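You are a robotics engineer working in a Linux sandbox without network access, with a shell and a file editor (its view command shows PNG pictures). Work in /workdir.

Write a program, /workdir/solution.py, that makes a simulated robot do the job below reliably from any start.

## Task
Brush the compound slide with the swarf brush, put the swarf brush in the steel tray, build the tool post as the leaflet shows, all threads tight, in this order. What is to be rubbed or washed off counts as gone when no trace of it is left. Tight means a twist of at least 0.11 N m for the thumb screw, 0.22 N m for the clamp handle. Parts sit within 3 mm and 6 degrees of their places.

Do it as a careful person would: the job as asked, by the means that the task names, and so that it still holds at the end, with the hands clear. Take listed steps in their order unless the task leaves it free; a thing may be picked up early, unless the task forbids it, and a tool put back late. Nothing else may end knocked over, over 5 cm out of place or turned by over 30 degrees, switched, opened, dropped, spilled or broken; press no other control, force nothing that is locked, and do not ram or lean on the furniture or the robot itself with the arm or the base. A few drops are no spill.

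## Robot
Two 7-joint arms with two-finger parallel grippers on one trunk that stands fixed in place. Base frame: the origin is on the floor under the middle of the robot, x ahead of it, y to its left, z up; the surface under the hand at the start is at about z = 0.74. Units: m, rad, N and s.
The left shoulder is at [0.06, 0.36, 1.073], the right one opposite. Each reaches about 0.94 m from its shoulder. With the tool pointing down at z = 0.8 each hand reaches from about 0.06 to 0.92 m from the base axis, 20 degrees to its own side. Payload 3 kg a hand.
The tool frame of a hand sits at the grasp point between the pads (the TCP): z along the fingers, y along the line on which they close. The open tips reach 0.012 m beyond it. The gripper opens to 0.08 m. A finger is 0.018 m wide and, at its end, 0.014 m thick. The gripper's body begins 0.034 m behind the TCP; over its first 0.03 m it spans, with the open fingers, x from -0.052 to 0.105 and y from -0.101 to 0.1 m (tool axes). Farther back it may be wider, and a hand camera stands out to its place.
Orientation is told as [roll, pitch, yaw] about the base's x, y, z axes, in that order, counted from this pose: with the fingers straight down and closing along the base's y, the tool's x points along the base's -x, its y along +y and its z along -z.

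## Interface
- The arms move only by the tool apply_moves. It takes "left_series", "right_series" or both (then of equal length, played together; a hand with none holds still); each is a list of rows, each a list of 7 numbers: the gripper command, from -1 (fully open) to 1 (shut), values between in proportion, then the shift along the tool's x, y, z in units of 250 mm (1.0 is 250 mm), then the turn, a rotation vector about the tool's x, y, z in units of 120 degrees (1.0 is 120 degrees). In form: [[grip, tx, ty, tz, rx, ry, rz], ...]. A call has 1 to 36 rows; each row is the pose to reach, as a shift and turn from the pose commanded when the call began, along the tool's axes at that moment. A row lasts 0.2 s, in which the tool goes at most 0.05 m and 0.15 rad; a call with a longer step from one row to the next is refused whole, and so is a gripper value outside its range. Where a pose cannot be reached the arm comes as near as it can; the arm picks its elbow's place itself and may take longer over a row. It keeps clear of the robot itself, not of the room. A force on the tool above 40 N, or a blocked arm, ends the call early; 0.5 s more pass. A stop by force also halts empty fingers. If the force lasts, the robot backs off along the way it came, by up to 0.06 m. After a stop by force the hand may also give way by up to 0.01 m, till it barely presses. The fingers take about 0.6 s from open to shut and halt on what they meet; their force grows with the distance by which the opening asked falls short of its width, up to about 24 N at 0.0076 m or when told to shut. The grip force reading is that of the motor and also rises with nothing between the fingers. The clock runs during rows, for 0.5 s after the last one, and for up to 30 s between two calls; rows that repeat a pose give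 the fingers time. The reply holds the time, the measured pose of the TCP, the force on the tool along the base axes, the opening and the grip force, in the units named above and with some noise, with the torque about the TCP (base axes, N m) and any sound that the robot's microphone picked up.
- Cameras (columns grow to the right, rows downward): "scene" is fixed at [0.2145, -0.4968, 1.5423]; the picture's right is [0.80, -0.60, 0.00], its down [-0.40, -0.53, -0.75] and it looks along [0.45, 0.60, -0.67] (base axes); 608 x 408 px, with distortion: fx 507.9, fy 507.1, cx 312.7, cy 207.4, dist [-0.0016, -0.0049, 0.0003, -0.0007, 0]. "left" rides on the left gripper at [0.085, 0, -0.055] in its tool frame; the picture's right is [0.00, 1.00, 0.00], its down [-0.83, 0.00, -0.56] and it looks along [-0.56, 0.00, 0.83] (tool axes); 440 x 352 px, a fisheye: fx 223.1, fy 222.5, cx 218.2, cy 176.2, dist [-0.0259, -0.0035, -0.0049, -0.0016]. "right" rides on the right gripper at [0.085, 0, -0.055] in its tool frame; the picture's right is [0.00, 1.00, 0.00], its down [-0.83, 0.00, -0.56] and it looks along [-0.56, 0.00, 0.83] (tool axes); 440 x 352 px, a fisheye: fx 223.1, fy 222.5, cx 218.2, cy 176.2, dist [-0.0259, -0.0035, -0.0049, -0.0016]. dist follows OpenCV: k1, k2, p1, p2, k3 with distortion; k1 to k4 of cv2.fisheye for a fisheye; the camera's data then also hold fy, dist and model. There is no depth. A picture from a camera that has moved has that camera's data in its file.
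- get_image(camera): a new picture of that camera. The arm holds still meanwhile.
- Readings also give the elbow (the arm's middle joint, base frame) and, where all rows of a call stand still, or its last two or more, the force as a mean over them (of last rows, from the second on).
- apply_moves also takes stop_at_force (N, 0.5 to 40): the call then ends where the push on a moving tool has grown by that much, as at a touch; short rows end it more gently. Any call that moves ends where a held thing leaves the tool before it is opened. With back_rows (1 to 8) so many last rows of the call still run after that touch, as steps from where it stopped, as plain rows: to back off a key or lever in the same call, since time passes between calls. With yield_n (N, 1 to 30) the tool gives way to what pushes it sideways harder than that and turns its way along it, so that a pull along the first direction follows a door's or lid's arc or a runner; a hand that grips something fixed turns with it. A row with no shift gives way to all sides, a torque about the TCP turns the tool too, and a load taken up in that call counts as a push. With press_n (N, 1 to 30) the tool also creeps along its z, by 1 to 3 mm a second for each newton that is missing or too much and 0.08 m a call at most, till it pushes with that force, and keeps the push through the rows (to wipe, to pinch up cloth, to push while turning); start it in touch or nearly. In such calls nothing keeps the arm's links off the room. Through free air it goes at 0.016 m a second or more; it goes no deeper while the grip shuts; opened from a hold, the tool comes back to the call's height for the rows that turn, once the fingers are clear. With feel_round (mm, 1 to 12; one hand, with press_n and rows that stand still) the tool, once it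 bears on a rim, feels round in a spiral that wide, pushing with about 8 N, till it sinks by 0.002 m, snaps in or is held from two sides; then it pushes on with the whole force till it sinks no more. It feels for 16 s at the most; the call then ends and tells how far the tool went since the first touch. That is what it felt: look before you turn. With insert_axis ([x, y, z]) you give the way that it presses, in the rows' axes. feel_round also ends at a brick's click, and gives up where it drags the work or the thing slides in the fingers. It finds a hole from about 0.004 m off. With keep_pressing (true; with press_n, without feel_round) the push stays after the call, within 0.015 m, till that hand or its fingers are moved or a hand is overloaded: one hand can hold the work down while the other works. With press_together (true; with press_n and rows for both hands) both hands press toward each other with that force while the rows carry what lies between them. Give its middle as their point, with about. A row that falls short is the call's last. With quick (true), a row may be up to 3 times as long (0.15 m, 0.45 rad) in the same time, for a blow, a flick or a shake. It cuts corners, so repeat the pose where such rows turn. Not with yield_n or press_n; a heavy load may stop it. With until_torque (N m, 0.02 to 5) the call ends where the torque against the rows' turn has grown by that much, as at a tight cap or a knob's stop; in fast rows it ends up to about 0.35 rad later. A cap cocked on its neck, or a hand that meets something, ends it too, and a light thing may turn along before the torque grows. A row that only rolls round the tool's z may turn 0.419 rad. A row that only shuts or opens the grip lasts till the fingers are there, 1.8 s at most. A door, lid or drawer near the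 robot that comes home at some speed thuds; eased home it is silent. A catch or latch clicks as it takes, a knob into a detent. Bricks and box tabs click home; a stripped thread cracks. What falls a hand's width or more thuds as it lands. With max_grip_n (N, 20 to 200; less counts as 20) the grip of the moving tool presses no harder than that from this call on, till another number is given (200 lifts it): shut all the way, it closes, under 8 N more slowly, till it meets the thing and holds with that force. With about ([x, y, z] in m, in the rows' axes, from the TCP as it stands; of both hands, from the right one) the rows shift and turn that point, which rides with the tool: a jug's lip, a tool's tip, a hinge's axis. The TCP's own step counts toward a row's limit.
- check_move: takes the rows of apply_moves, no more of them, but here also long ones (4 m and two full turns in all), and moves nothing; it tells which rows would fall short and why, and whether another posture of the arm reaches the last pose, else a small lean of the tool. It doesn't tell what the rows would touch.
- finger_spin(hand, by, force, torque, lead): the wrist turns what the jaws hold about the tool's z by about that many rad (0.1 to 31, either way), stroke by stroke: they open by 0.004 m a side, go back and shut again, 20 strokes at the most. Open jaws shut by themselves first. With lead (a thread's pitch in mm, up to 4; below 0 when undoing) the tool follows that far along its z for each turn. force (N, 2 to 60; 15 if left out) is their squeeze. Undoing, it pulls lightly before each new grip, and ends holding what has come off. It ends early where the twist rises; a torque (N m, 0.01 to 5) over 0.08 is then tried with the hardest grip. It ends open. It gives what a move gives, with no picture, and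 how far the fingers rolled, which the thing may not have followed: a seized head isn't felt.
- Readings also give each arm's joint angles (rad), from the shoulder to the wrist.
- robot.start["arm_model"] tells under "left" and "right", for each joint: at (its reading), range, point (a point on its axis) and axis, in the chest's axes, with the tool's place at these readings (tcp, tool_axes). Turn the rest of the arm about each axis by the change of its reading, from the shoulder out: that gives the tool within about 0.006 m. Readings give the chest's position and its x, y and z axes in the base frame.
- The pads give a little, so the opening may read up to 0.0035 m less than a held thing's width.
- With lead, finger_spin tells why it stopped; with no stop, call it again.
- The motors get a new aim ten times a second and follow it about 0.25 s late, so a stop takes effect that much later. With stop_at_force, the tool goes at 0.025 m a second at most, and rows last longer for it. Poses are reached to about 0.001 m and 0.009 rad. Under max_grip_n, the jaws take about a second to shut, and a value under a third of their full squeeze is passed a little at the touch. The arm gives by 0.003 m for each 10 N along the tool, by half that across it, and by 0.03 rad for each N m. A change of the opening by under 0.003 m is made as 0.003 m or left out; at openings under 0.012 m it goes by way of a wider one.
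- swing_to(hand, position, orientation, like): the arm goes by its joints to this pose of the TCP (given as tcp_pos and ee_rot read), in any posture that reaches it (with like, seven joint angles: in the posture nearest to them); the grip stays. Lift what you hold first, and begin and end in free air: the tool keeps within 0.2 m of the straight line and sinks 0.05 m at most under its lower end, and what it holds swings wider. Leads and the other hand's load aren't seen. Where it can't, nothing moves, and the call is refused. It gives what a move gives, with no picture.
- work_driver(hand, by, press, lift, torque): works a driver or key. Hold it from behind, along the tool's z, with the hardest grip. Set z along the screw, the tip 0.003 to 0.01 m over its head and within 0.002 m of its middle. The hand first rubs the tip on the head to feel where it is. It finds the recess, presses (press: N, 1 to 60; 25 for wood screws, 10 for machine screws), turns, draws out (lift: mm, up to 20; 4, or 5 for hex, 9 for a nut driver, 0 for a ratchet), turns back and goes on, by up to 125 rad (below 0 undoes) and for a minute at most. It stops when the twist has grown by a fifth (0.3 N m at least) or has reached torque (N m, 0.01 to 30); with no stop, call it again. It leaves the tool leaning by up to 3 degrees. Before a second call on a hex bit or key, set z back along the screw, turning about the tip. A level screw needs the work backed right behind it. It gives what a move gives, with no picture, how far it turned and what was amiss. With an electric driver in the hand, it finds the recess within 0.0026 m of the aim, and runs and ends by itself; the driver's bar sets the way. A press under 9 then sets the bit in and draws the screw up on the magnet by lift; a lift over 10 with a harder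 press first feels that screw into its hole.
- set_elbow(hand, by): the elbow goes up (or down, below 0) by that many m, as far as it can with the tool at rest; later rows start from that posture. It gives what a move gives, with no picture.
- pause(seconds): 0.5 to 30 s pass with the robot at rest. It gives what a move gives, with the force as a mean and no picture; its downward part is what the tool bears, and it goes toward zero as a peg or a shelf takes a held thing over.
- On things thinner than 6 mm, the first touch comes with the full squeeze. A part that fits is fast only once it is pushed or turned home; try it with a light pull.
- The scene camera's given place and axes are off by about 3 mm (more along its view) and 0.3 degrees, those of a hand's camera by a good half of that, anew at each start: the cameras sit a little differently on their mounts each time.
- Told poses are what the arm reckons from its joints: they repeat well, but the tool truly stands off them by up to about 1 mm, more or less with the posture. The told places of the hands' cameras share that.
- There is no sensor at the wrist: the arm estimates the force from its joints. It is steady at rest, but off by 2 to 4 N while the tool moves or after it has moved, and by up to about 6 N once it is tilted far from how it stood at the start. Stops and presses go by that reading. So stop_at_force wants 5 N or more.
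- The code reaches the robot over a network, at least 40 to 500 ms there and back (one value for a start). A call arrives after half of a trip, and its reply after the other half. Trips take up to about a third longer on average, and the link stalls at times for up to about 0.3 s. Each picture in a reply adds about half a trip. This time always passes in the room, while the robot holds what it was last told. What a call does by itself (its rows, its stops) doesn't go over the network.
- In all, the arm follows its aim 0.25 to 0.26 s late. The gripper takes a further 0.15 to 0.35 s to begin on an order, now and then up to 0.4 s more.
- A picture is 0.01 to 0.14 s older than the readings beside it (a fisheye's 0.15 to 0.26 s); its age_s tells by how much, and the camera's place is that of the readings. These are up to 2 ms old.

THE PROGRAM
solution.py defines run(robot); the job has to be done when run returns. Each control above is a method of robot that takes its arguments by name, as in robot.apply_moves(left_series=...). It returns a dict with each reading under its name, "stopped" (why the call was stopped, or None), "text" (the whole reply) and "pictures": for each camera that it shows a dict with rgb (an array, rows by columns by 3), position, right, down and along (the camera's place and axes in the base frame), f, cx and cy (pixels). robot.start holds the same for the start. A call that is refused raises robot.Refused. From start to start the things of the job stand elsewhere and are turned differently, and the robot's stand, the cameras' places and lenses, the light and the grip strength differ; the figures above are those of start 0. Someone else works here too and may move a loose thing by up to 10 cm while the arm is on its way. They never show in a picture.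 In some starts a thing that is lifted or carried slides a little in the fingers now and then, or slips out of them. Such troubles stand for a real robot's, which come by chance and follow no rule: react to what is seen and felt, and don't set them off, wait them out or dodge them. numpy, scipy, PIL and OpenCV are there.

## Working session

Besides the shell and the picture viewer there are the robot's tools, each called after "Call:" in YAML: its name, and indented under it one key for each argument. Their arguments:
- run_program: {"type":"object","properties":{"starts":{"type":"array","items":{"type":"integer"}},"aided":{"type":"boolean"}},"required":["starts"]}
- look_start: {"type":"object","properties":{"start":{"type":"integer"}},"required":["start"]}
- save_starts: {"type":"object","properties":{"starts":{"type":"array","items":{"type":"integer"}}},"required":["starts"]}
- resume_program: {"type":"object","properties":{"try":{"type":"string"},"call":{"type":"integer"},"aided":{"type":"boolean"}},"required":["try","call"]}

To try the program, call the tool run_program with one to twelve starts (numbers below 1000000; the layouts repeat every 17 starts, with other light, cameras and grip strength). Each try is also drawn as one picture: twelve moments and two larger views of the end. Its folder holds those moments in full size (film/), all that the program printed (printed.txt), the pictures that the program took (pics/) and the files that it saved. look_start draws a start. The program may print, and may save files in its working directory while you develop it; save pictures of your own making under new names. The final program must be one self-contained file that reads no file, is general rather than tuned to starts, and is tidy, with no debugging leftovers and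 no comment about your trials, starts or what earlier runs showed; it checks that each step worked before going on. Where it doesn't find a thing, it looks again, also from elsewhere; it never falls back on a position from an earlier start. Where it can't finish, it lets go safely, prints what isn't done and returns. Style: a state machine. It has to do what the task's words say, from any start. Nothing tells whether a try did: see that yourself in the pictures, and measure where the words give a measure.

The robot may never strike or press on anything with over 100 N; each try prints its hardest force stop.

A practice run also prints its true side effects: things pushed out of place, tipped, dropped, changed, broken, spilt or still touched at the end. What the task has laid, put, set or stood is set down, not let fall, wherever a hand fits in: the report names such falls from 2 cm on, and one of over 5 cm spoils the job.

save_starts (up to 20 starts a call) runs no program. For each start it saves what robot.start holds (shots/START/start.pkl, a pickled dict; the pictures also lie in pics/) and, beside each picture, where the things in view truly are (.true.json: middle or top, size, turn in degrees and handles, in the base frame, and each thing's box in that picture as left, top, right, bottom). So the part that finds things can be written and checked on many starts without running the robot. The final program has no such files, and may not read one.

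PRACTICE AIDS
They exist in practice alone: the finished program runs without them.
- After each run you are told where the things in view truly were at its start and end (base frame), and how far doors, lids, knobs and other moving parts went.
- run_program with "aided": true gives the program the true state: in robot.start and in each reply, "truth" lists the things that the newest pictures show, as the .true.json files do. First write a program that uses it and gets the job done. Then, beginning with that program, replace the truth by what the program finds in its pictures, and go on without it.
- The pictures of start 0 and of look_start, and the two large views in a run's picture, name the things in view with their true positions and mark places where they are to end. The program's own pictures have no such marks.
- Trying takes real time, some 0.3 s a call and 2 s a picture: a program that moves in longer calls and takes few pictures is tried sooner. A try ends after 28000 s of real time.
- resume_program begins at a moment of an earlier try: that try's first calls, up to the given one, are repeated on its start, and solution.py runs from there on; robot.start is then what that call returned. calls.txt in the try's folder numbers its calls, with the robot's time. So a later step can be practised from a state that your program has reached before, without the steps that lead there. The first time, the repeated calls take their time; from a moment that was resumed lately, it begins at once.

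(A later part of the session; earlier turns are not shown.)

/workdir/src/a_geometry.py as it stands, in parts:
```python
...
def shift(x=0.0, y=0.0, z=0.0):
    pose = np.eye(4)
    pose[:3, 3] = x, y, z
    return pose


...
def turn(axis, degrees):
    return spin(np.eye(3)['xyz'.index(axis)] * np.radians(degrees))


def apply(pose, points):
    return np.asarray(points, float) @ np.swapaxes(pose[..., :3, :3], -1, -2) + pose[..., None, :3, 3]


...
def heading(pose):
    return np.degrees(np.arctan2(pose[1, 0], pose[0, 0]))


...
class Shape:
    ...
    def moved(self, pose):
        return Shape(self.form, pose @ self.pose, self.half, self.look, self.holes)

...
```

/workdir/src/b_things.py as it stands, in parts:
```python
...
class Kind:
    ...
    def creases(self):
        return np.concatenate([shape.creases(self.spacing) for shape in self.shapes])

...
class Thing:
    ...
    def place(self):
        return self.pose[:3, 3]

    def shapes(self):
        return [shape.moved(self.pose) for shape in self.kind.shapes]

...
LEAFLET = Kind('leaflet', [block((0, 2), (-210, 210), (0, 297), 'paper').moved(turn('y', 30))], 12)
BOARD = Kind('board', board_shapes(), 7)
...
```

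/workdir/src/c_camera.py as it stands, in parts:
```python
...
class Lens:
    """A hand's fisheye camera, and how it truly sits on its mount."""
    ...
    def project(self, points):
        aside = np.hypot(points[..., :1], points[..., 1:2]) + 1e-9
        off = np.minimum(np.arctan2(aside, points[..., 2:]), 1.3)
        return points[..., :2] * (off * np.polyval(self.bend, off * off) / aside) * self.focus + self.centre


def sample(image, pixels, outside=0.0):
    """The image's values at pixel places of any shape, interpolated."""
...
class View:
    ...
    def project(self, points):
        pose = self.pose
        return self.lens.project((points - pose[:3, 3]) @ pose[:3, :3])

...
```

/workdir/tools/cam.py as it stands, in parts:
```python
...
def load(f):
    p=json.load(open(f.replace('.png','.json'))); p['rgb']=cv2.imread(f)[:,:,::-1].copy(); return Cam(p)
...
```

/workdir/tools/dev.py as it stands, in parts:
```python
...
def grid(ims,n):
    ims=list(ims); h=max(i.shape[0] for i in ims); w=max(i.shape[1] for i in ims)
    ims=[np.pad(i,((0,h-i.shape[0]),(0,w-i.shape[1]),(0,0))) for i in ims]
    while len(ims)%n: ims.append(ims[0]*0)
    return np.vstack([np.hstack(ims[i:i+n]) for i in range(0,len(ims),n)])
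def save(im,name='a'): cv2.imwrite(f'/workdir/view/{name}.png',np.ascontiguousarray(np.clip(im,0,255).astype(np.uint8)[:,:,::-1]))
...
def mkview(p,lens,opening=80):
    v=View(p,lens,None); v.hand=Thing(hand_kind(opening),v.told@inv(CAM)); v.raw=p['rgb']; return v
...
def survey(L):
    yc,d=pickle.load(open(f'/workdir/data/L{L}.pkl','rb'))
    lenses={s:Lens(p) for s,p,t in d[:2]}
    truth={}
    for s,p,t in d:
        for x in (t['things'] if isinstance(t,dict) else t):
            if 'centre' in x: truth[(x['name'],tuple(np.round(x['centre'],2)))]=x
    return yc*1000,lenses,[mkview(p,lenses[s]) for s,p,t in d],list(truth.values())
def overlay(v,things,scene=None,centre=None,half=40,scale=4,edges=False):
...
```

```bash
cd /workdir; cat src/f_find.py tools/dev.py; cat /tmp/t6.py
```

```text
# ---------------------------------------------------------------- finding things

class Terrain:
    """The height of the things' tops over each square millimetre round a middle point."""
    HALF = np.array([350, 700])

    def __init__(self, middle, things):
        self.corner = np.round(middle[:2]) - self.HALF
        self.top = np.zeros(2 * self.HALF, np.float32)
        self.widened = {0: self.top}
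        for shape in (shape for thing in things for shape in thing.shapes()):
            corners = shape.corners()[:, :2] - self.corner
            low, high = (np.clip(c, 0, 2 * self.HALF).astype(int) for c in (corners.min(0), corners.max(0) + 1))
            top = self.top[low[0]:high[0], low[1]:high[1]]
            if shape.form == 'block' and min(shape.half[:2]) > 100 and shape.pose[2, 2] > 0.9999:
                outline = cv2.convexHull(np.int32(np.round(corners - low)[:, ::-1]))
                np.maximum(top, cv2.fillConvexPoly(top * 0, outline, shape.pose[2, 3] + shape.half[2]), out=top)
            elif top.size:
                starts = np.dstack([*np.mgrid[low[0]:high[0], low[1]:high[1]], np.full(top.shape, 2000.0)])
                near, far = shape.span(starts + (*self.corner, 0), -UP)
                np.maximum(top, np.where(near < far, 2000 - near, 0), out=top)

    def height(self, points, margin=0):
        """The highest top within the margin of each point."""
        if margin not in self.widened:
            disc = norm(np.mgrid[-margin:margin + 1, -margin:margin + 1], axis=0) <= margin + 0.3
            self.widened[margin] = cv2.dilate(self.top, disc.astype(np.uint8))
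        cells = np.clip(points[..., :2] - self.corner + 0.5, 0, 2 * self.HALF - 1).astype(int)
        return self.widened[margin][cells[..., 0], cells[..., 1]]

    def settled(self, kind, poses):
        """The poses moved straight up or down until the thing touches."""
        points = apply(poses, kind.skin[0][thinned(len(kind.skin[0]), 250)])
        poses = poses.copy()
        poses[:, 2, 3] += (self.height(points) - points[..., 2]).max(1)
        return poses


def thinned(count, most):
    return np.random.default_rng(0).permutation(count)[:most]


def nearest_views(views, point, count):
    """The views that show a point best."""
    def worth(view):
        toward = point - view.eye
        return (sample(view.depth, view.project(point)) > norm(toward) - 30) * (unit(toward) @ view.pose[:3, 2]) / norm(toward)
    return sorted(views, key=worth, reverse=True)[:count]


def support(kind, poses, views, most=400):
    """For each pose: the area in mm2 that speaks for it less that against it, and the area in sight."""
    chosen = thinned(len(kind.skin[0]), most)
    points, normals, looks = (column[chosen] for column in kind.skin)
    points = apply(poses, points)
    normals = normals @ np.swapaxes(poses[:, :3, :3], 1, 2) * len(kind.skin[0]) / len(chosen)
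    weights = np.array([norm(view.eye - points[0, 0]) ** -2 for view in views])
    gained, shown = 0, 0
    for view, weight in zip(views, weights / weights.sum()):
        areas = weight * np.maximum(np.sum(normals * unit(view.eye - points), 2), 0)
        values, in_sight = view.testify(points, looks)
        gained, shown = gained + (areas * values).sum(1), shown + (areas * in_sight).sum(1)
    return gained, shown


class Spots:
    """Places just over the table top where several views agree on a look that was not expected."""

    def __init__(self, views, terrain, board):
        xs, ys = np.mgrid[-196:200:2.0, -500:500:2.0]
        self.floor = apply(board.pose, np.dstack([xs, ys, 0 * xs]))
        self.floor[..., 2] = terrain.height(self.floor)
        self.layers = []
        for height in (4, 11, 22):
            points, sights = self.floor + height * UP, []
            for view in views:
                close = np.nonzero(norm(points - view.eye, axis=2) < 330)
                pixels, reach = view.project(points[close]), norm(points[close] - view.eye, axis=1)
                sights.append((view, close, pixels, (sample(view.depth, pixels) > reach - 6) * (200 / reach) ** 2))
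            self.layers.append(sights)

    def best(self, look, size, count):
        maps = []
        for sights in self.layers:
            gained, weight = np.zeros((2, *self.floor.shape[:2]), np.float32)
            for view, close, pixels, weights in sights:
                gained[close] += weights * sample(view.evidence(look), pixels)
                weight[close] += weights
            maps.append(ndimage.gaussian_filter(gained / (weight + 0.3), size / 2))
        merit = np.max(maps, 0)
        peaks = np.argwhere((merit == ndimage.maximum_filter(merit, 5 + int(size))) & (merit > np.median(merit) + 0.25))
        return [self.floor[tuple(peak)] for peak in sorted(peaks, key=lambda peak: -merit[tuple(peak)])[:count]]


def tilted(tilt):
    about_y, about_x = tilt if isinstance(tilt, tuple) else (tilt, 0)
    return turn('y', about_y) @ turn('x', about_x)


def orientations(kind):
    """All the ways that a thing may lie, about 15 degrees apart."""
    poses = []
    for tilt in (*kind.rests, *kind.leans):
        upright = tilt in (0, 180)
        headings = np.arange(0, (kind.repeat or 1) if upright else 360, 10 if kind.radius > 45 else 15)
        poses += [turn('z', angle) @ tilted(tilt) for angle in headings]
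    return np.array(poses)


def climb(kind, pose, views, terrain, stride):
    """A pose near this one that the views speak for more."""
    moves = np.array(list(itertools.product((-1, 0, 1), repeat=3)), float)
    for step in (stride, stride, stride / 2, stride / 2, stride / 4):
        poses = np.array([nudged(pose, np.array([x, y, 0, 0, 0, 1.5 * a / kind.radius]) * step) for x, y, a in moves])
        poses = terrain.settled(kind, poses) if terrain else poses
        pose = poses[np.argmax(support(kind, poses, views, 200)[0])]
    return pose


def guesses(kind, spot, views, terrain):
    """The few most likely poses of a thing whose main look shows at this spot."""
    points, _, looks = kind.skin
    middle = points[looks == kind.shapes[0].look].mean(0) if kind.radius > 90 else np.zeros(3)
    stride = 1.2 * kind.spacing
    turned = orientations(kind) @ shift(*-middle)
    reach = range(-1, 2) if len(turned) > 60 else range(-2, 3)
    poses = np.array([shift(*spot + (stride * x, stride * y, 0)) @ turned for x in reach for y in reach])
    poses = terrain.settled(kind, poses.reshape(-1, 4, 4))
    poses = poses[np.argsort(-support(kind, poses, views, 80)[0])]
    chosen = []
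    while len(poses) and len(chosen) < 3:
        chosen.append(climb(kind, poses[0], views, terrain, stride / 1.5))
        axis = 2 if kind.repeat == 0 else 0
        poses = poses[angle_between(poses[:, :3, axis], poses[0, :3, axis]) > 28]
    return chosen


def level_out(thing, terrain):
    """Put a thing that nearly rests flat on what is under it exactly so; tell whether it does."""
    kind, axis = thing.kind, thing.pose[:3, 2]
    tilt = angle_between(axis, UP)
    tilts = [*kind.rests, *(180 - rest for rest in kind.rests if kind in REVERSIBLE)]
    for rest in tilts:
        if abs(tilt - rest) < min(250 / kind.radius, 15) and (kind is not SCREW or abs(tilt - rest) < 6):
            pose = nudged(thing.pose, np.r_[0, 0, 0, unit(np.cross(UP, axis)) * np.radians(rest - tilt)])
            points = apply(pose, np.concatenate([kind.creases[:, 0], kind.skin[0]]))
            lowest = points[:, 2].min()
            floors = terrain.height(points[points[:, 2] < lowest + 0.7])
            floor = floors[np.argmin(np.abs(floors - lowest))]
            if abs(floor - lowest) < 3 and np.mean(np.abs(floors - floor) < 1) > 0.3:
                thing.pose = shift(z=floor - lowest) @ pose
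                return True
    return False


def refine(thing, views, scene, terrain, reaches=(5, 3, 2)):
    """Fit a loose thing to the views; returns how well the edges and the colours bear it out."""
    outlined = fit({thing: FREE * (1, 1, 0.3, 0.6, 0.6, 1)}, views, scene, reaches)
    if level_out(thing, terrain):
        outlined = fit({thing: LEVEL}, views, scene, (3, 2))
    gained, shown = support(thing.kind, thing.pose[None], views)
    return outlined, gained[0], gained[0] / (shown[0] + 1)


def overlap(first, second):
    points = apply(first.pose, first.kind.skin[0])
    return min(shape.distance(points).min() for shape in second.shapes()) < -2.5


def search(wanted, views, scene, board, log=lambda *a: None):
    """Find things of the wanted kinds, as many of each as it is listed, among what the scene doesn't explain."""
    for view in views:
        view.expect(scene)
    terrain = Terrain(board.place, scene)
    spots, offers = Spots(views, terrain, board), []
    for kind in dict.fromkeys(wanted):
        main = kind.shapes[0]
        count = wanted.count(kind) + (7 if main.look == 'chrome' else 2)
        for spot in spots.best(main.look, 0.45 * main.half[0], count):
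            best_views = nearest_views(views, spot + 10 * UP, 5)
            poses = np.array(guesses(kind, spot, best_views[:4], terrain))
            gained = support(kind, poses, best_views)[0]
            for pose in poses[gained > max(0.6 * gained.max(), 0)]:
                thing = Thing(kind, pose)
                outlined, gained, share = refine(thing, best_views, scene, terrain)
                log(thing, outlined, gained, share)
                if outlined > 0.3 and share > 0.05:
                    offers.append((gained * outlined, thing))
    found, missing = [], list(wanted)
    for _, thing in sorted(offers, key=lambda offer: -offer[0]):
        if thing.kind in missing and not any(overlap(thing, other) or overlap(other, thing) for other in found):
            found.append(thing)
            missing.remove(thing.kind)
    return found
import sys,glob,pickle,json,time,os
exec(''.join(open(f).read() for f in sorted(glob.glob('/workdir/src/[a-y]_*.py'))))
np.set_printoptions(precision=2,suppress=True,linewidth=170)
def grid(ims,n):
    ims=list(ims); h=max(i.shape[0] for i in ims); w=max(i.shape[1] for i in ims)
    ims=[np.pad(i,((0,h-i.shape[0]),(0,w-i.shape[1]),(0,0))) for i in ims]
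    while len(ims)%n: ims.append(ims[0]*0)
    return np.vstack([np.hstack(ims[i:i+n]) for i in range(0,len(ims),n)])
def save(im,name='a'): cv2.imwrite(f'/workdir/view/{name}.png',np.ascontiguousarray(np.clip(im,0,255).astype(np.uint8)[:,:,::-1]))
CAM=np.eye(4); CAM[:3,3]=85,0,-55; _a=np.radians(34.2); CAM[:3,:3]=np.array([[0,1,0],[-np.cos(_a),0,-np.sin(_a)],[-np.sin(_a),0,np.cos(_a)]]).T
def mkview(p,lens,opening=80):
    v=View(p,lens,None); v.hand=Thing(hand_kind(opening),v.told@inv(CAM)); v.raw=p['rgb']; return v
def loadpic(f):
    p=json.load(open(f.replace('.png','.json'))); p['rgb']=cv2.imread(f)[:,:,::-1].copy(); return p
def survey(L):
    yc,d=pickle.load(open(f'/workdir/data/L{L}.pkl','rb'))
    lenses={s:Lens(p) for s,p,t in d[:2]}
    truth={}
    for s,p,t in d:
        for x in (t['things'] if isinstance(t,dict) else t):
            if 'centre' in x: truth[(x['name'],tuple(np.round(x['centre'],2)))]=x
    return yc*1000,lenses,[mkview(p,lenses[s]) for s,p,t in d],list(truth.values())
def overlay(v,things,scene=None,centre=None,half=40,scale=4,edges=False):
    scene=things if scene is None else scene
    if centre is None: x0,y0,w,h=0,0,440,352
    else:
        c=v.project(np.array(centre,float)); x0,y0=int(c[0])-half,int(c[1])-half; w=h=2*half
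    M=np.array([[scale,0,-x0*scale+scale/2-.5],[0,scale,-y0*scale+scale/2-.5]],float)
    im=cv2.warpAffine(getattr(v,'raw',v.rgb).astype(np.uint8),M,(int(w*scale),int(h*scale)),flags=cv2.INTER_CUBIC)
    for t in things:
        if t is v.hand:
            P=np.concatenate([s.creases(2)[:,0] for s in t.shapes()])
        else: P=find_edges(v,t,scene,2).points
        for u in v.project(P)@M[:,:2].T+M[:,2]: cv2.circle(im,(int(u[0]*8),int(u[1]*8)),8 if scale>2 else 4,(0,255,255),-1,cv2.LINE_AA,3)
    return im
from scipy.spatial import cKDTree
def shapefit(build,p,cases,reach=3,sigma=1.5,pose_slack=None):
    """one GN step on the dict of params p; cases = [(thing, views, scene)]; poses are marginalised"""
    names=list(p); K=build(p); Ks=[build({**p,n:p[n]+1e-3}) for n in names]
    H=np.eye(len(names))/sigma**2; b=np.zeros(len(names))
    for thing,views,scene in cases:
        thing.kind=K; A=[];E=[]
        for v in views:
            e=find_edges(v,thing,scene,reach)
            if not len(e.points): continue
            o=thing.outline(v.eye)[:,0]; idx=cKDTree(o).query(e.points)[1]; J=[]
            for k in Ks:
                o2=Thing(k,thing.pose).outline(v.eye)[:,0]
                J.append(np.sum((o2-o)[idx]*e.slopes,1)/1e-3 if len(o2)==len(o) else np.zeros(len(idx)))
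            J=np.array(J).T; J[np.abs(J)>20]=0
            A.append(np.c_[J,e.slopes,np.cross(e.points-thing.place,e.slopes)]); E.append(e)
        if not A: continue
        A=np.concatenate(A); e=Edges(*(np.concatenate([getattr(x,n) for x in E]) for n in Edges.__annotations__))
        t,s=e.match(np.zeros(len(A)),reach*0.45); W=A.T*s/4; h=W@A; g=W@t; n=len(names)
        h[n:,n:]+=np.diag(1/(LEVEL if pose_slack is None else pose_slack)**2); S=h[:n,n:]@inv(h[n:,n:]); H+=h[:n,:n]-S@h[n:,:n]; b+=g[:n]-S@g[n:]
    d=np.linalg.solve(H,b); return {n:p[n]+x for n,x in zip(names,d)},np.sqrt(np.diag(inv(H)))
def show(p): print({k:round(float(v),1) for k,v in p.items()})
def staged(L):
    yc,lenses,views,truth=survey(L)
    slide=Thing(SLIDE,shift(770,yc+20,781)@turn('z',90) if L!=6 else shift(834,yc+17,781)@turn('z',35))
    oth=[Thing(TRAY,shift(745,yc+322,755)),Thing(BRUSH,shift(660,yc+155,768)@turn('z',-90)),Thing(BLUE_TOOL,shift(780,yc+232,768)),Thing(RED_TOOL,shift(785,yc-200,768)@turn('z',180)),Thing(WASHER,shift(660,yc-258,764))]
    if L not in(7,11,13,15): oth.append(Thing(HANDLE,shift(767,yc-275,773)))
    board=Thing(BOARD,shift(745,yc,755))
    fit({board:LEVEL,slide:LEVEL,**{l:MOUNT*1.5 for l in lenses.values()}},views,oth,(8,5,3,2))
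    return yc,lenses,views,truth,board,slide,oth
NAMES={'steel tray':'tray','blue turning tool':'blue tool','red turning tool':'red tool'}
MID={'thumb screw':(0,0,-15),'compound slide':(-60,0,22.3),'tray':(0,0,9),'swarf brush':(-30,0,0),'blue tool':(3,0,0),'red tool':(3,0,0),'clamp handle':(33,0,9)}
def compare(t,truth):
    c=point_in(t.pose,MID.get(t.kind.name,(0,0,0))); best=None
    for x in truth:
        if NAMES.get(x['name'],x['name'])==t.kind.name and 'centre' in x:
            e=c-np.array(x['centre'])*1000
            if best is None or norm(e)<norm(best[0]): best=(e,angle_between(t.pose[:3,2],UP)-x['tilt'],x)
    return best
exec(open('/workdir/tools/dev.py').read())
import collections
E=collections.defaultdict(list); out={}
for L in map(int,sys.argv[1].split(',')) if len(sys.argv)>1 else range(17):
    yc,lenses,views,truth,board,slide,oth=staged(L)
    scene=[board,Thing(TABLE,board.pose)]; t=time.time(); rec={}
    def log(t,*a):
        rec[t]=a
        if len(sys.argv)>2: print(t.kind.name,t.place.round(),angle_between(t.pose[:3,2],UP).round(),np.array(a))
    big=search([TRAY,SLIDE,BRUSH,RED_TOOL,BLUE_TOOL,TURRET,HANDLE],views,scene,board,log); t1=time.time()
    small=search([SLEEVE,WASHER,COLLAR,PIN]+[SCREW]*4,views,scene+big,board,log)
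    msg=f'L{L} {t1-t:.1f}+{time.time()-t1:.1f}s n={len(big)}+{len(small)}'
    for th in big+small:
        b=compare(th,truth)
        if b is None: continue
        e,dt,x=b
        if th.kind in REVERSIBLE: dt=min(abs(dt),abs(180-2*x['tilt']-dt))
        E[th.kind.name].append([*e,dt,*rec[th]])
        if norm(e)>3 or abs(dt)>7: msg+=f' | {th.kind.name} {e.round(1)} {dt:.0f} (true tilt {x["tilt"]}) {np.array(rec[th])}'
    print(msg); out[L]=[(th.kind.name,th.pose) for th in big+small]
pickle.dump(out,open('/tmp/found.pkl','wb'))
for k,e in E.items(): e=np.array(e); print(f'{k:15s}',len(e),'med',np.median(e[:,:4],0),'mad',1.48*np.median(abs(e-np.median(e,0)),0)[:4],'min',e[:,4:].min(0),'med',np.median(e[:,4:],0))
```

```bash
cd /workdir; cat > /tmp/v1.py <<'E'
exec(open('/workdir/tools/dev.py').read())
yc,lenses,views,truth=survey(int(sys.argv[1]))
save(grid([v.raw for v in views],4))
for x in truth: print({k:x[k] for k in x if k not in('box',)})
E
python /tmp/v1.py 13 | cut -c1-230; cat tools/mv.py
```

```text
{'name': 'swarf brush', 'centre': [0.66, 0.25, 0.768], 'size': [0.153, 0.039, 0.014], 'yaw': -90.0, 'tilt': 1, 'foot_top_z': [0.761, 0.776]}
{'name': 'compound slide', 'centre': [0.77, 0.024, 0.803], 'size': [0.211, 0.07, 0.097], 'yaw': -90.0, 'tilt': 0, 'foot_top_z': [0.755, 0.852]}
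{'name': 'index pin', 'centre': [0.629, 0.124, 0.765], 'size': [0.008, 0.008, 0.021], 'yaw': -40.0, 'tilt': 0, 'foot_top_z': [0.755, 0.776]}
{'name': 'centre sleeve', 'centre': [0.688, -0.293, 0.776], 'size': [0.02, 0.02, 0.042], 'yaw': -72.0, 'tilt': 0, 'foot_top_z': [0.755, 0.796]}
{'name': 'tool turret', 'centre': [0.58, 0.014, 0.77], 'size': [0.058, 0.058, 0.042], 'yaw': -111.0, 'tilt': 15, 'foot_top_z': [0.74, 0.8]}
{'name': 'blue turning tool', 'centre': [0.783, 0.297, 0.768], 'size': [0.012, 0.11, 0.012], 'yaw': -90.0, 'tilt': 0, 'foot_top_z': [0.762, 0.774]}
{'name': 'red turning tool', 'centre': [0.782, -0.135, 0.768], 'size': [0.012, 0.11, 0.012], 'yaw': 90.0, 'tilt': 0, 'foot_top_z': [0.762, 0.774]}
{'name': 'thrust washer', 'centre': [0.66, -0.193, 0.764], 'size': [0.026, 0.026, 0.004], 'yaw': -90.0, 'tilt': 0, 'foot_top_z': [0.762, 0.766]}
{'name': 'spacing collar', 'centre': [0.879, -0.225, 0.762], 'size': [0.024, 0.024, 0.014], 'yaw': 154.0, 'tilt': 0, 'foot_top_z': [0.755, 0.769]}
{'name': 'thumb screw', 'centre': [0.669, -0.125, 0.762], 'size': [0.018, 0.018, 0.042], 'yaw': -147.0, 'tilt': 80, 'foot_top_z': [0.748, 0.776]}
{'name': 'thumb screw', 'centre': [0.871, -0.077, 0.762], 'size': [0.018, 0.018, 0.042], 'yaw': -85.0, 'tilt': 80, 'foot_top_z': [0.748, 0.776]}
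{'name': 'thumb screw', 'centre': [0.735, 0.23, 0.762], 'size': [0.018, 0.018, 0.042], 'yaw': -158.0, 'tilt': 80, 'foot_top_z': [0.748, 0.776]}
{'name': 'thumb screw', 'centre': [0.589, 0.239, 0.747], 'size': [0.018, 0.018, 0.042], 'yaw': -170.0, 'tilt': 80, 'foot_top_z': [0.731, 0.763]}
{'name': 'clamp handle', 'centre': [0.594, -0.164, 0.759], 'size': [0.094, 0.028, 0.054], 'yaw': 79.0, 'tilt': 95, 'foot_top_z': [0.735, 0.784]}
{'name': 'steel tray', 'centre': [0.745, 0.387, 0.764], 'size': [0.074, 0.272, 0.018], 'yaw': -90.0, 'tilt': 0, 'foot_top_z': [0.755, 0.773]}
{'name': 'green brush bristles', 'centre': [0.66, 0.149, 0.769], 'moves': 'turns', 'axis': [1.0, 0.0, 0.0], 'pivot': [0.66, 0.174, 0.769], 'now': 0.6, 'shut_open': [0.0, 50.0]}
{'name': 'tool post board', 'centre': [0.745, 0.065, 0.755], 'size': [0.72, 0.28, 0.031], 'yaw': -90.0, 'tilt': 0, 'foot_top_z': [0.74, 0.771]}
import numpy as np
from scipy.spatial.transform import Rotation as Rot
R0=np.diag([-1.,1,-1])
D=np.radians
def rpy(r,p,y): return Rot.from_euler('xyz',[r,p,y]).as_matrix()@R0
def torpy(R): return Rot.from_matrix(R@R0).as_euler('xyz')
def at(c,R): return np.array(c)-R@np.array([0.085,0,-0.055])
def notes(r): return ' | '.join(l for l in r['text'].split('\n') if not l.startswith(('left_','right_','chest','time')) and 'joints allow' not in l)
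class Arm:
    def __init__(s,robot,side):
        s.robot=robot; s.side=side; s.grip=-1. if robot.start[side+'_opening']>0.075 else 1.; s.sync(robot.start)
    def sync(s,r):
        s.last=r; s.p=np.array(r[s.side+'_tcp_pos']); s.R=rpy(*r[s.side+'_ee_rot'])
    def rows(s,p,R,step=0.04,turn=0.13):
        d=s.R.T@(np.asarray(p)-s.p); w=Rot.from_matrix(s.R.T@R).as_rotvec()
        n=max(1,int(np.ceil(max(np.linalg.norm(d)/step,np.linalg.norm(w)/turn))))
        return [[float(v) for v in [s.grip,*(d*k/n/0.25),*(w*k/n/np.radians(120))]] for k in range(1,n+1)]
    def check(s,p,R=None):
        R=s.R if R is None else R
        return s.robot.check_move(**{s.side+'_series':s.rows(p,R,0.1,0.3)})
    def go(s,p,R=None,step=0.04,turn=0.13,**kw):
        R=s.R if R is None else R
        while True:
            rows=s.rows(p,R,step,turn); part=rows[:36]
            r=s.robot.apply_moves(**{s.side+'_series':part},**kw); s.last=r
            if r['stopped']: log('STOP',notes(r)); s.sync(r); return r
            e=np.array(part[-1]); s.p=s.p+s.R@e[1:4]*0.25; s.R=s.R@Rot.from_rotvec(e[4:]*np.radians(120)).as_matrix()
            if np.linalg.norm(s.p-r[s.side+'_tcp_pos'])>0.006: log('SHORT',notes(r),s.p,r[s.side+'_tcp_pos'],r[s.side+'_joint angles']); s.sync(r); return r
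            if len(rows)<=36: return r
    def pic(s): return s.robot.get_image(camera=s.side)
    def hold(s,g,n=1,**kw):
        s.grip=g; r=s.robot.apply_moves(**{s.side+'_series':[[float(g),0,0,0,0,0,0]]*n},**kw); s.last=r
        if r['stopped'] or 'press_n' in kw: s.sync(r)
        return r
    def open_to(s,w): return s.hold(1-2*w/0.08,2)
    def st(s,r=None):
        r=r or s.last; k=s.side
        return f"t={r['time']} p={r[k+'_tcp_pos']} rot={r[k+'_ee_rot']} F={r[k+'_force']} T={r[k+'_wrist_torque']} open={r[k+'_opening']} ff={r[k+'_finger_force']} {notes(r)}"
def tru(r,name): return [(t['centre'],t.get('yaw'),t.get('tilt'),t.get('now')) for t in r.get('truth',{}).get('things',[]) if name in t['name'] and 'centre' in t] if isinstance(r.get('truth'),dict) else [(t['centre'],t.get('yaw'),t.get('tilt'),t.get('now')) for t in r.get('truth',[]) if name in t['name'] and 'centre' in t]
def T(p,R=np.eye(3)):
    M=np.eye(4); M[:3,:3]=R; M[:3,3]=p; return M
def rot(ax,a): return Rot.from_euler(ax,a,degrees=True).as_matrix()
inv=np.linalg.inv
def goT(A,M,**k): return A.go(M[:3,3],M[:3,:3],**k)
_f=open('log.txt','w')
def log(*a): print(*a,file=_f,flush=True)
def path(A,Ms,**k):
    rows=[]
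    for M in Ms:
        d=A.R.T@(M[:3,3]-A.p); w=Rot.from_matrix(A.R.T@M[:3,:3]).as_rotvec()
        rows.append([float(v) for v in [A.grip,*(d/0.25),*(w/D(120))]])
    r=A.robot.apply_moves(**{A.side+'_series':rows},**k); A.last=r
    if r['stopped'] or 'press_n' in k: A.sync(r)
    else: A.p=Ms[-1][:3,3].copy(); A.R=Ms[-1][:3,:3].copy()
    return r
```

View /workdir/view/a.png

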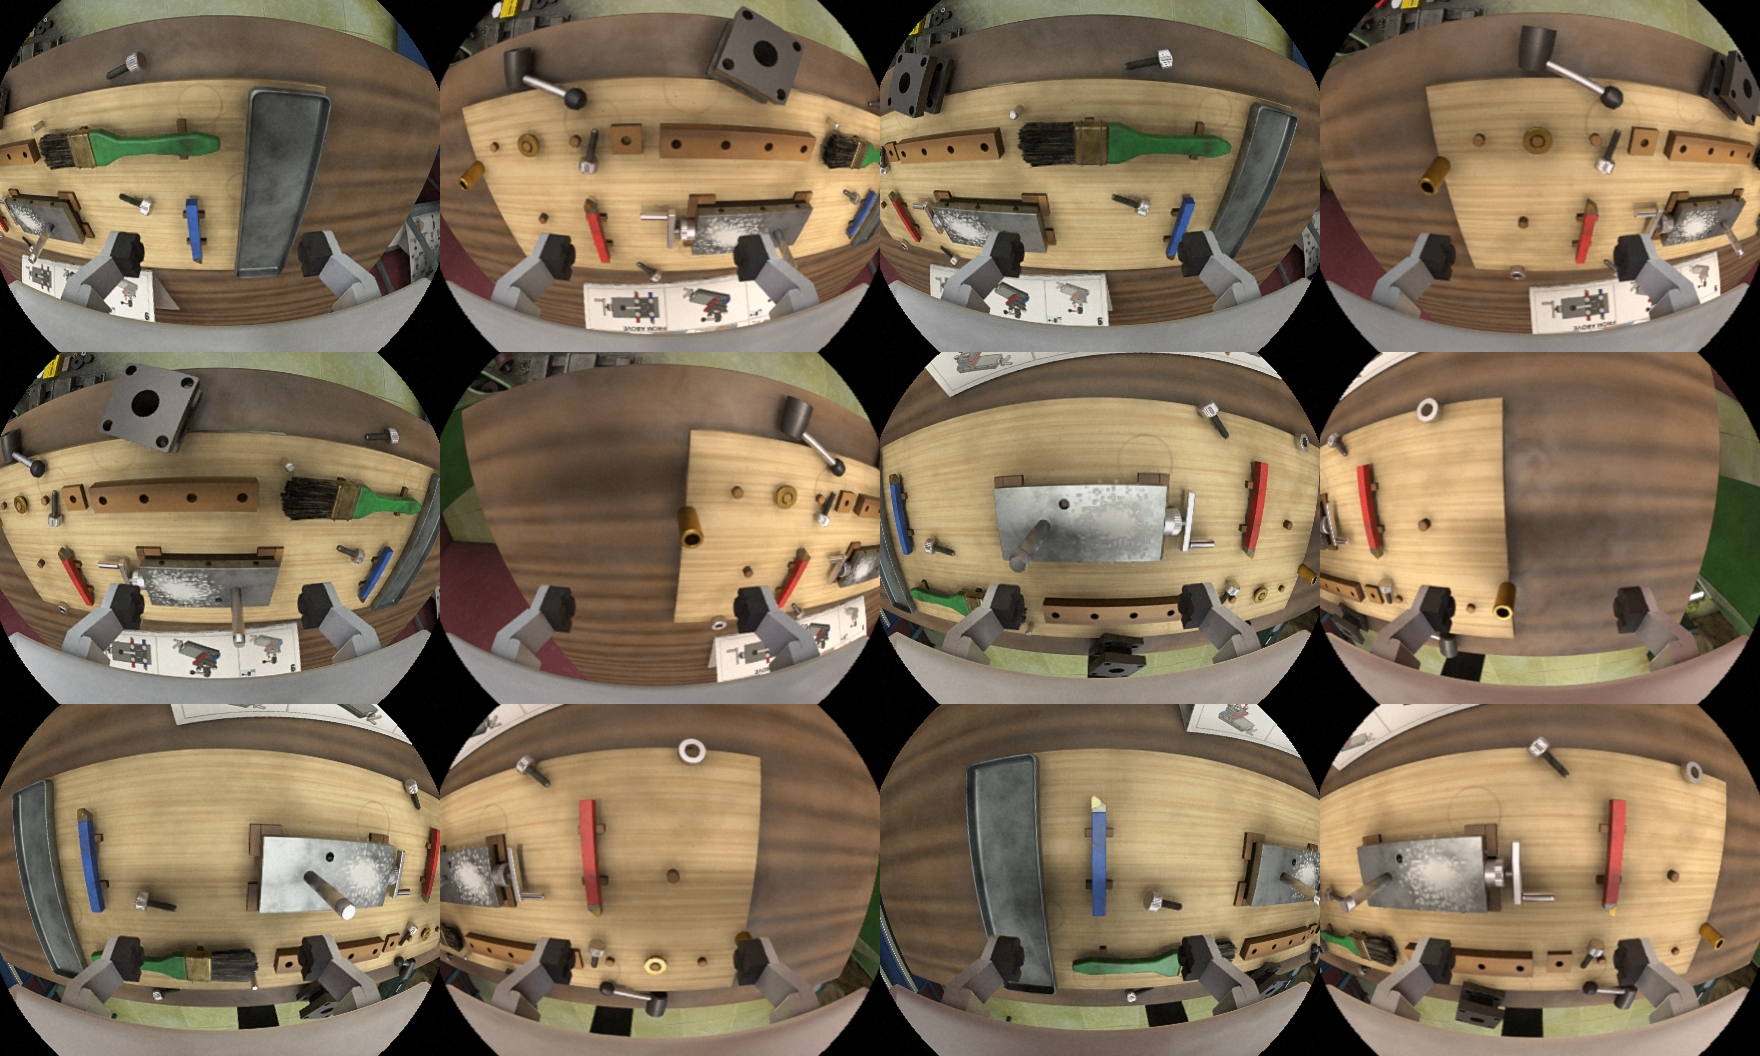

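View /workdir/start0/pics/000_scene.png

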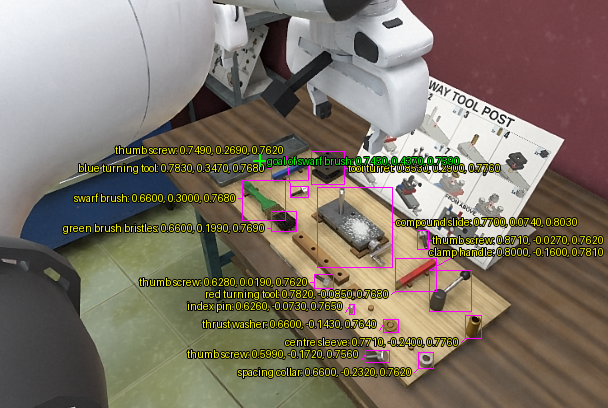

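```bash
cd /workdir; cat > /tmp/v2.py <<'E'
exec(open('/workdir/tools/dev.py').read())
ims=[]
for L in range(17):
    s=pickle.load(open(f'shots/{L}/start.pkl','rb'))
    print(L,s['left_tcp_pos'],s['left_ee_rot'],s['right_tcp_pos'],s['right_ee_rot'],s['chest position'] if 'chest position' in s else list(s))
    if L in(0,3,6,9,13,16): ims+=[s['pictures'][k]['rgb'] for k in('left','right')]
save(grid(ims,4))
print(list(s)); print({k:v for k,v in s['pictures']['left'].items() if k!='rgb'})
E
python /tmp/v2.py | cut -c1-600
```

```text
0 [0.5836, 0.2826, 1.1617] [0.0, -0.002, -0.002] [0.5575, -0.1094, 1.2182] [0.0, 0.0, 0.0] [0.0001, -0.0001, 1.073]
1 [0.483, 0.2844, 1.1611] [0.0, 0.0, -0.003] [0.5835, -0.1569, 1.1176] [0.0, 0.0, 0.0] [0.0, -0.0001, 1.073]
2 [0.4475, 0.253, 1.1888] [0.0, 0.0, 0.0] [0.5049, -0.1926, 1.2018] [0.0, 0.0, -0.002] [-0.0001, -0.0001, 1.0729]
3 [0.5204, 0.1901, 1.1244] [-0.002, 0.0, 0.0] [0.5641, -0.2254, 1.1738] [0.0, 0.0, 0.0] [0.0, 0.0001, 1.0731]
4 [0.5557, 0.4249, 1.1667] [0.0, 0.0, 0.0] [0.5496, -0.1528, 1.1744] [0.0, 0.0, 0.0] [0.0, -0.0, 1.0728]
5 [0.4755, 0.2464, 1.1743] [0.0, 0.0, 0.0] [0.5143, -0.078, 1.1378] [0.0, 0.0, 0.0] [0.0, 0.0, 1.0729]
6 [0.5528, 0.3274, 1.176] [0.0, 0.0, 0.0] [0.6467, -0.1678, 1.2122] [0.0, 0.0, 0.0] [-0.0, 0.0001, 1.0731]
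7 [0.4658, 0.3144, 1.1148] [0.0, 0.0, 0.0] [0.5362, -0.0958, 1.1798] [0.0, 0.0, 0.0] [0.0001, 0.0, 1.073]
8 [0.4116, 0.3139, 1.1145] [0.0, 0.0, 0.0] [0.5025, -0.1151, 1.1153] [0.002, 0.0, -0.002] [-0.0001, 0.0, 1.073]
9 [0.6262, 0.2342, 1.1664] [0.0, 0.0, -0.002] [0.5616, -0.216, 1.121] [0.0, -0.002, -0.002] [0.0002, 0.0002, 1.0731]
10 [0.4944, 0.3257, 1.2149] [-0.002, 0.0, 0.002] [0.6578, -0.1092, 1.1379] [0.0, 0.0, 0.0] [-0.0001, 0.0, 1.0731]
11 [0.6259, 0.3072, 1.177] [0.0, 0.0, 0.0] [0.6432, -0.2482, 1.1639] [0.0, 0.0, -0.002] [-0.0, 0.0001, 1.073]
12 [0.5519, 0.2987, 1.1968] [-0.002, 0.0, -0.002] [0.6126, -0.2185, 1.1752] [0.0, 0.0, 0.0] [0.0, 0.0, 1.0729]
13 [0.5575, 0.4028, 1.191] [0.0, 0.0, 0.0] [0.586, -0.1891, 1.1243] [0.0, 0.0, -0.002] [-0.0001, -0.0, 1.073]
14 [0.465, 0.3775, 1.1478] [0.002, 0.002, 0.0] [0.5683, -0.1117, 1.2103] [0.0, 0.0, 0.0] [0.0001, -0.0001, 1.0728]
15 [0.5789, 0.3456, 1.1479] [0.002, 0.0, -0.002] [0.6456, -0.1538, 1.1435] [0.0, 0.0, -0.002] [0.0001, -0.0001, 1.073]
16 [0.5014, 0.2587, 1.1765] [0.0, 0.0, 0.0] [0.5384, -0.1193, 1.1955] [0.002, -0.002, 0.0] [-0.0, 0.0001, 1.073]
['stopped', 'text', 'time', 'left_tcp_pos', 'left_ee_rot', 'left_force', 'left_wrist_torque', 'left_opening', 'left_finger_force', 'left_joint angles', 'left_elbow', 'right_tcp_pos', 'right_ee_rot', 'right_force', 'right_wrist_torque', 'right_opening', 'right_finger_force', 'right_joint angles', 'right_elbow', 'chest position', 'chest axes', 'pictures', 'arm_model']
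{'position': array([0.42, 0.26, 1.23]), 'right': array([0., 1., 0.]), 'down': array([ 0.83, -0.  ,  0.56]), 'along': array([ 0.56,  0.  , -0.83]), 'f': 223.1, 'cx': 218.2, 'cy': 176.2, 'fy': 222.5, 'dist': array([-0.03, -0.  , -0.  , -0.  ]), 'model': 'fisheye', 'age_s': 0.188}
```

View /workdir/view/a.png

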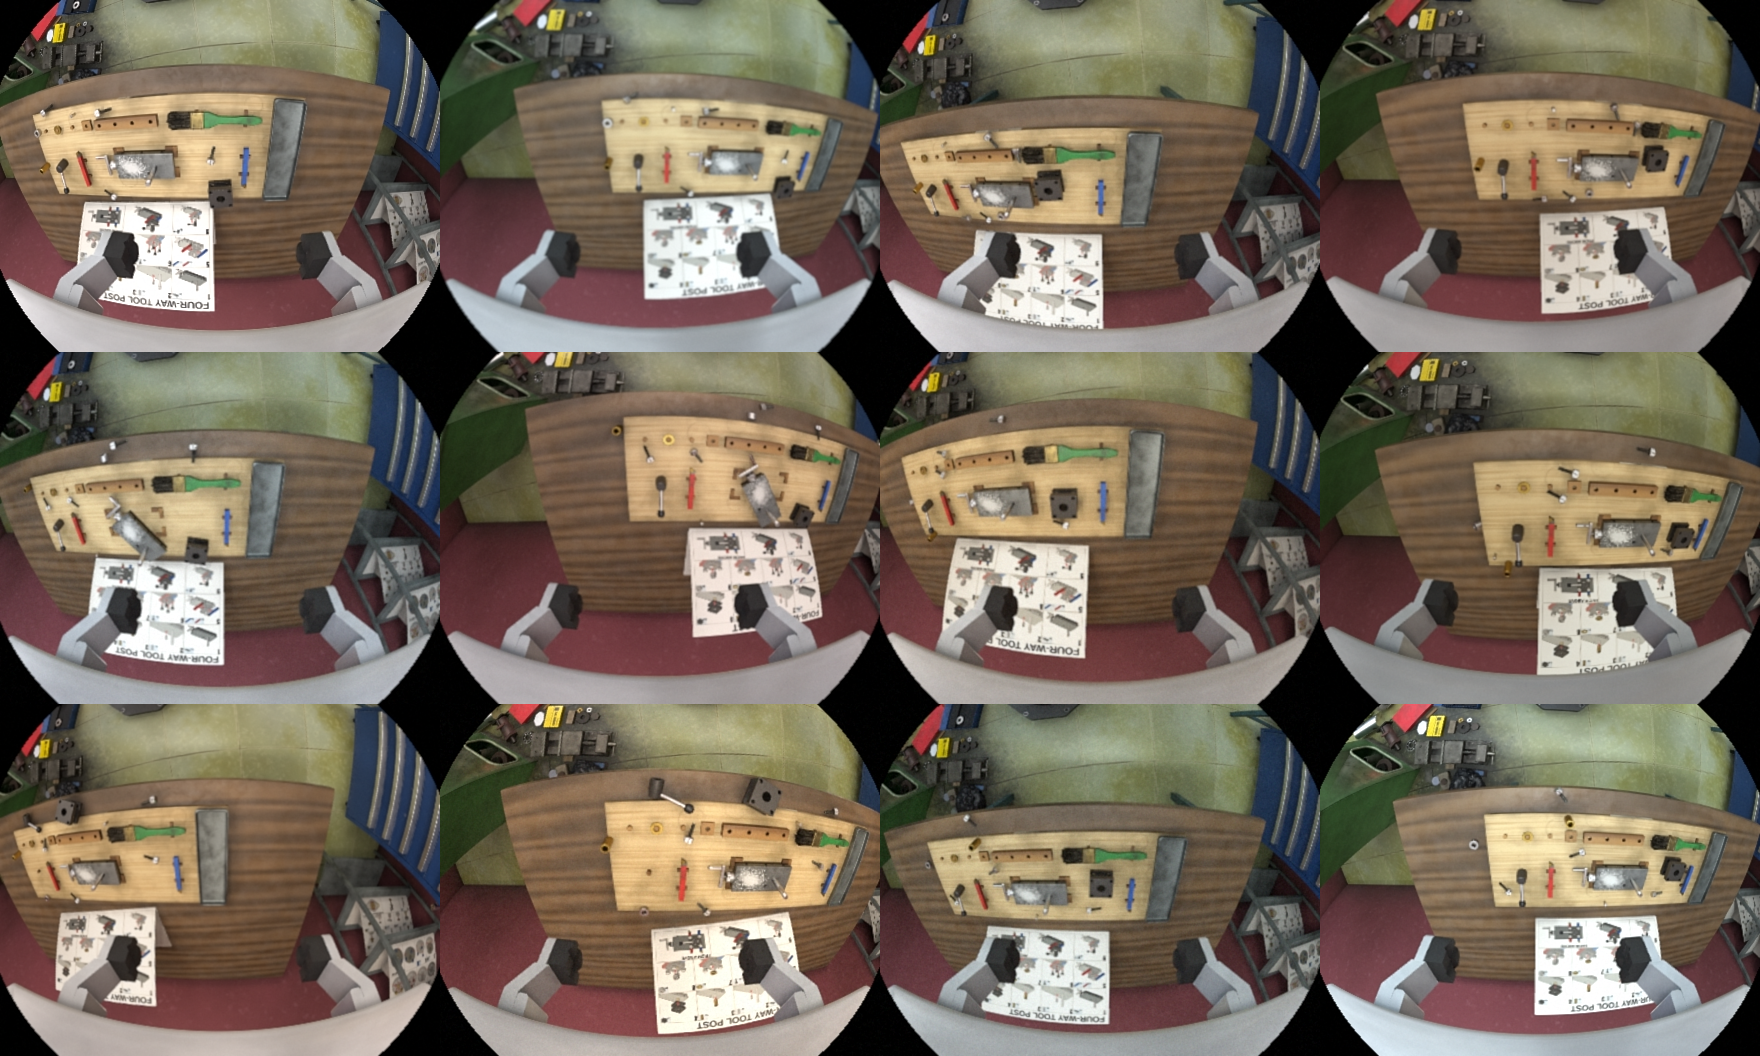

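```bash
cd /workdir; cat >> src/f_find.py <<'E'


def best_rectangle(views, shade, face, poses):
    """The pose at which a block's broad face has most of a shade within its rim, as against just outside it."""
    thin = np.argmin(face.half)
    points, _, first, second = face.creases(45).transpose(1, 0, 2)
    upper = np.maximum(first @ face.pose[:3, thin], second @ face.pose[:3, thin]) > 0.9
    points, outward = points[upper], (first + second - face.pose[:3, thin])[upper]
    contrast = 0
    for view in views:
        image = cv2.GaussianBlur(view.rgb @ np.float32(shade), (0, 0), 2.5)
        inner, outer = (sample(image, view.project(apply(poses, points + side * outward))) for side in (-14, 14))
        contrast = contrast + np.clip(inner - outer, -20, 60).mean(1)
    return poses[np.argmax(contrast)], contrast.max() / len(views)


def spread_over(xs, ys, height, headings):
    places = np.array([shift(x, y, height) for x in xs for y in ys])
    return (places[:, None] @ np.array([turn('z', angle) for angle in headings])).reshape(-1, 4, 4)
E
cat > /tmp/t7.py <<'E'
exec(open('/workdir/tools/dev.py').read())
ims=[];cases=[]
for L in range(17):
    s=pickle.load(open(f'shots/{L}/start.pkl','rb')); t=time.time()
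    vs=[mkview(s['pictures'][k],Lens(s['pictures'][k])) for k in('left','right')]
    pose,c=best_rectangle(vs,(1,1,-2),BOARD.shapes[0],spread_over(range(600,900,14),range(-350,350,14),755,range(-16,17,4)))
    board=Thing(BOARD,pose); o=fit({board:LEVEL,**{v.lens:MOUNT for v in vs}},vs,[],(10,6,3))
    t1=time.time()
    pose,c2=best_rectangle(vs,(0,0,1),LEAFLET.shapes[0].moved(np.eye(4)),board.pose@spread_over(range(150,300,12),range(-300,300,12),-15,range(-20,21,4)))
    lf=Thing(LEAFLET,pose); o2=fit({lf:LEVEL*2},vs,[board],(10,6,3))
    print(L,board.place.round(1),round(heading(board.pose),2),round(c),round(o,2),'|',(lf.place-board.place).round(),round(heading(lf.pose),1),round(c2),round(o2,2),round(t1-t,1),round(time.time()-t1,1))
    if L in(0,6,13): ims+=[overlay(v,[board,lf],scale=2) for v in vs]
save(grid(ims,2))
E
sed -i "s/^LEAFLET = .*/LEAFLET = Kind('leaflet', [block((-210, 210), (0, 297), (-2, 0), 'paper').moved(turn('z', -90) @ turn('x', 60))], 12)/" src/b_things.py; python /tmp/t7.py
```

```text
0 [744.3  38.5 755. ] -0.11 40 0.38 | [172.  16. -15.] 2.3 54 0.61 0.2 0.1
1 [743.8  52.7 755. ] 0.01 37 0.35 | [179. 118. -15.] -2.9 52 0.58 0.2 0.1
2 [742.1  -3.4 755. ] 0.06 40 0.37 | [204.  15. -15.] -4.4 48 0.53 0.2 0.1
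3 [ 745.3 -108.   755. ] -0.02 37 0.38 | [205.  99. -15.] 1.5 46 0.66 0.2 0.1
4 [744.4  41.5 755. ] 0.01 36 0.42 | [180. 141. -15.] 0.1 53 0.61 0.2 0.1
5 [743.2  38.6 755. ] 0.1 38 0.38 | [205. 130. -15.] -5.4 48 0.67 0.2 0.1
6 [746.2  42.  755. ] 0.18 34 0.37 | [175.  88. -15.] -0.2 52 0.6 0.2 0.1
7 [743.9  43.3 755. ] 0.06 33 0.39 | [208.   0. -15.] 6.2 39 0.62 0.2 0.1
8 [743.4  54.4 755. ] 0.11 30 0.35 | [202.  15. -15.] 0.8 23 0.64 0.2 0.1
9 [745.6 -61.1 755. ] 0.04 41 0.41 | [172.  58. -15.] -3.0 49 0.63 0.2 0.1
10 [746.   38.1 755. ] 0.03 35 0.42 | [197. 147. -15.] 6.3 54 0.64 0.2 0.1
11 [ 746.5 -107.7  755. ] -0.16 36 0.44 | [194.  58. -15.] 6.0 54 0.6 0.2 0.1
12 [743.5 -58.5 755. ] 0.25 38 0.43 | [185. 120. -15.] 4.0 53 0.5 0.2 0.1
13 [744.1  -1.5 755. ] 0.14 43 0.39 | [199.   2. -15.] 7.0 53 0.68 0.2 0.1
14 [745.2  38.5 755. ] 0.34 40 0.35 | [193. -16. -15.] -5.5 50 0.64 0.2 0.1
15 [744.2  -3.7 755. ] -0.04 40 0.44 | [195. 151. -15.] -7.1 54 0.64 0.2 0.1
16 [744.5  38.6 755. ] -0.21 36 0.4 | [203.  43. -15.] -0.9 52 0.67 0.2 0.1
```

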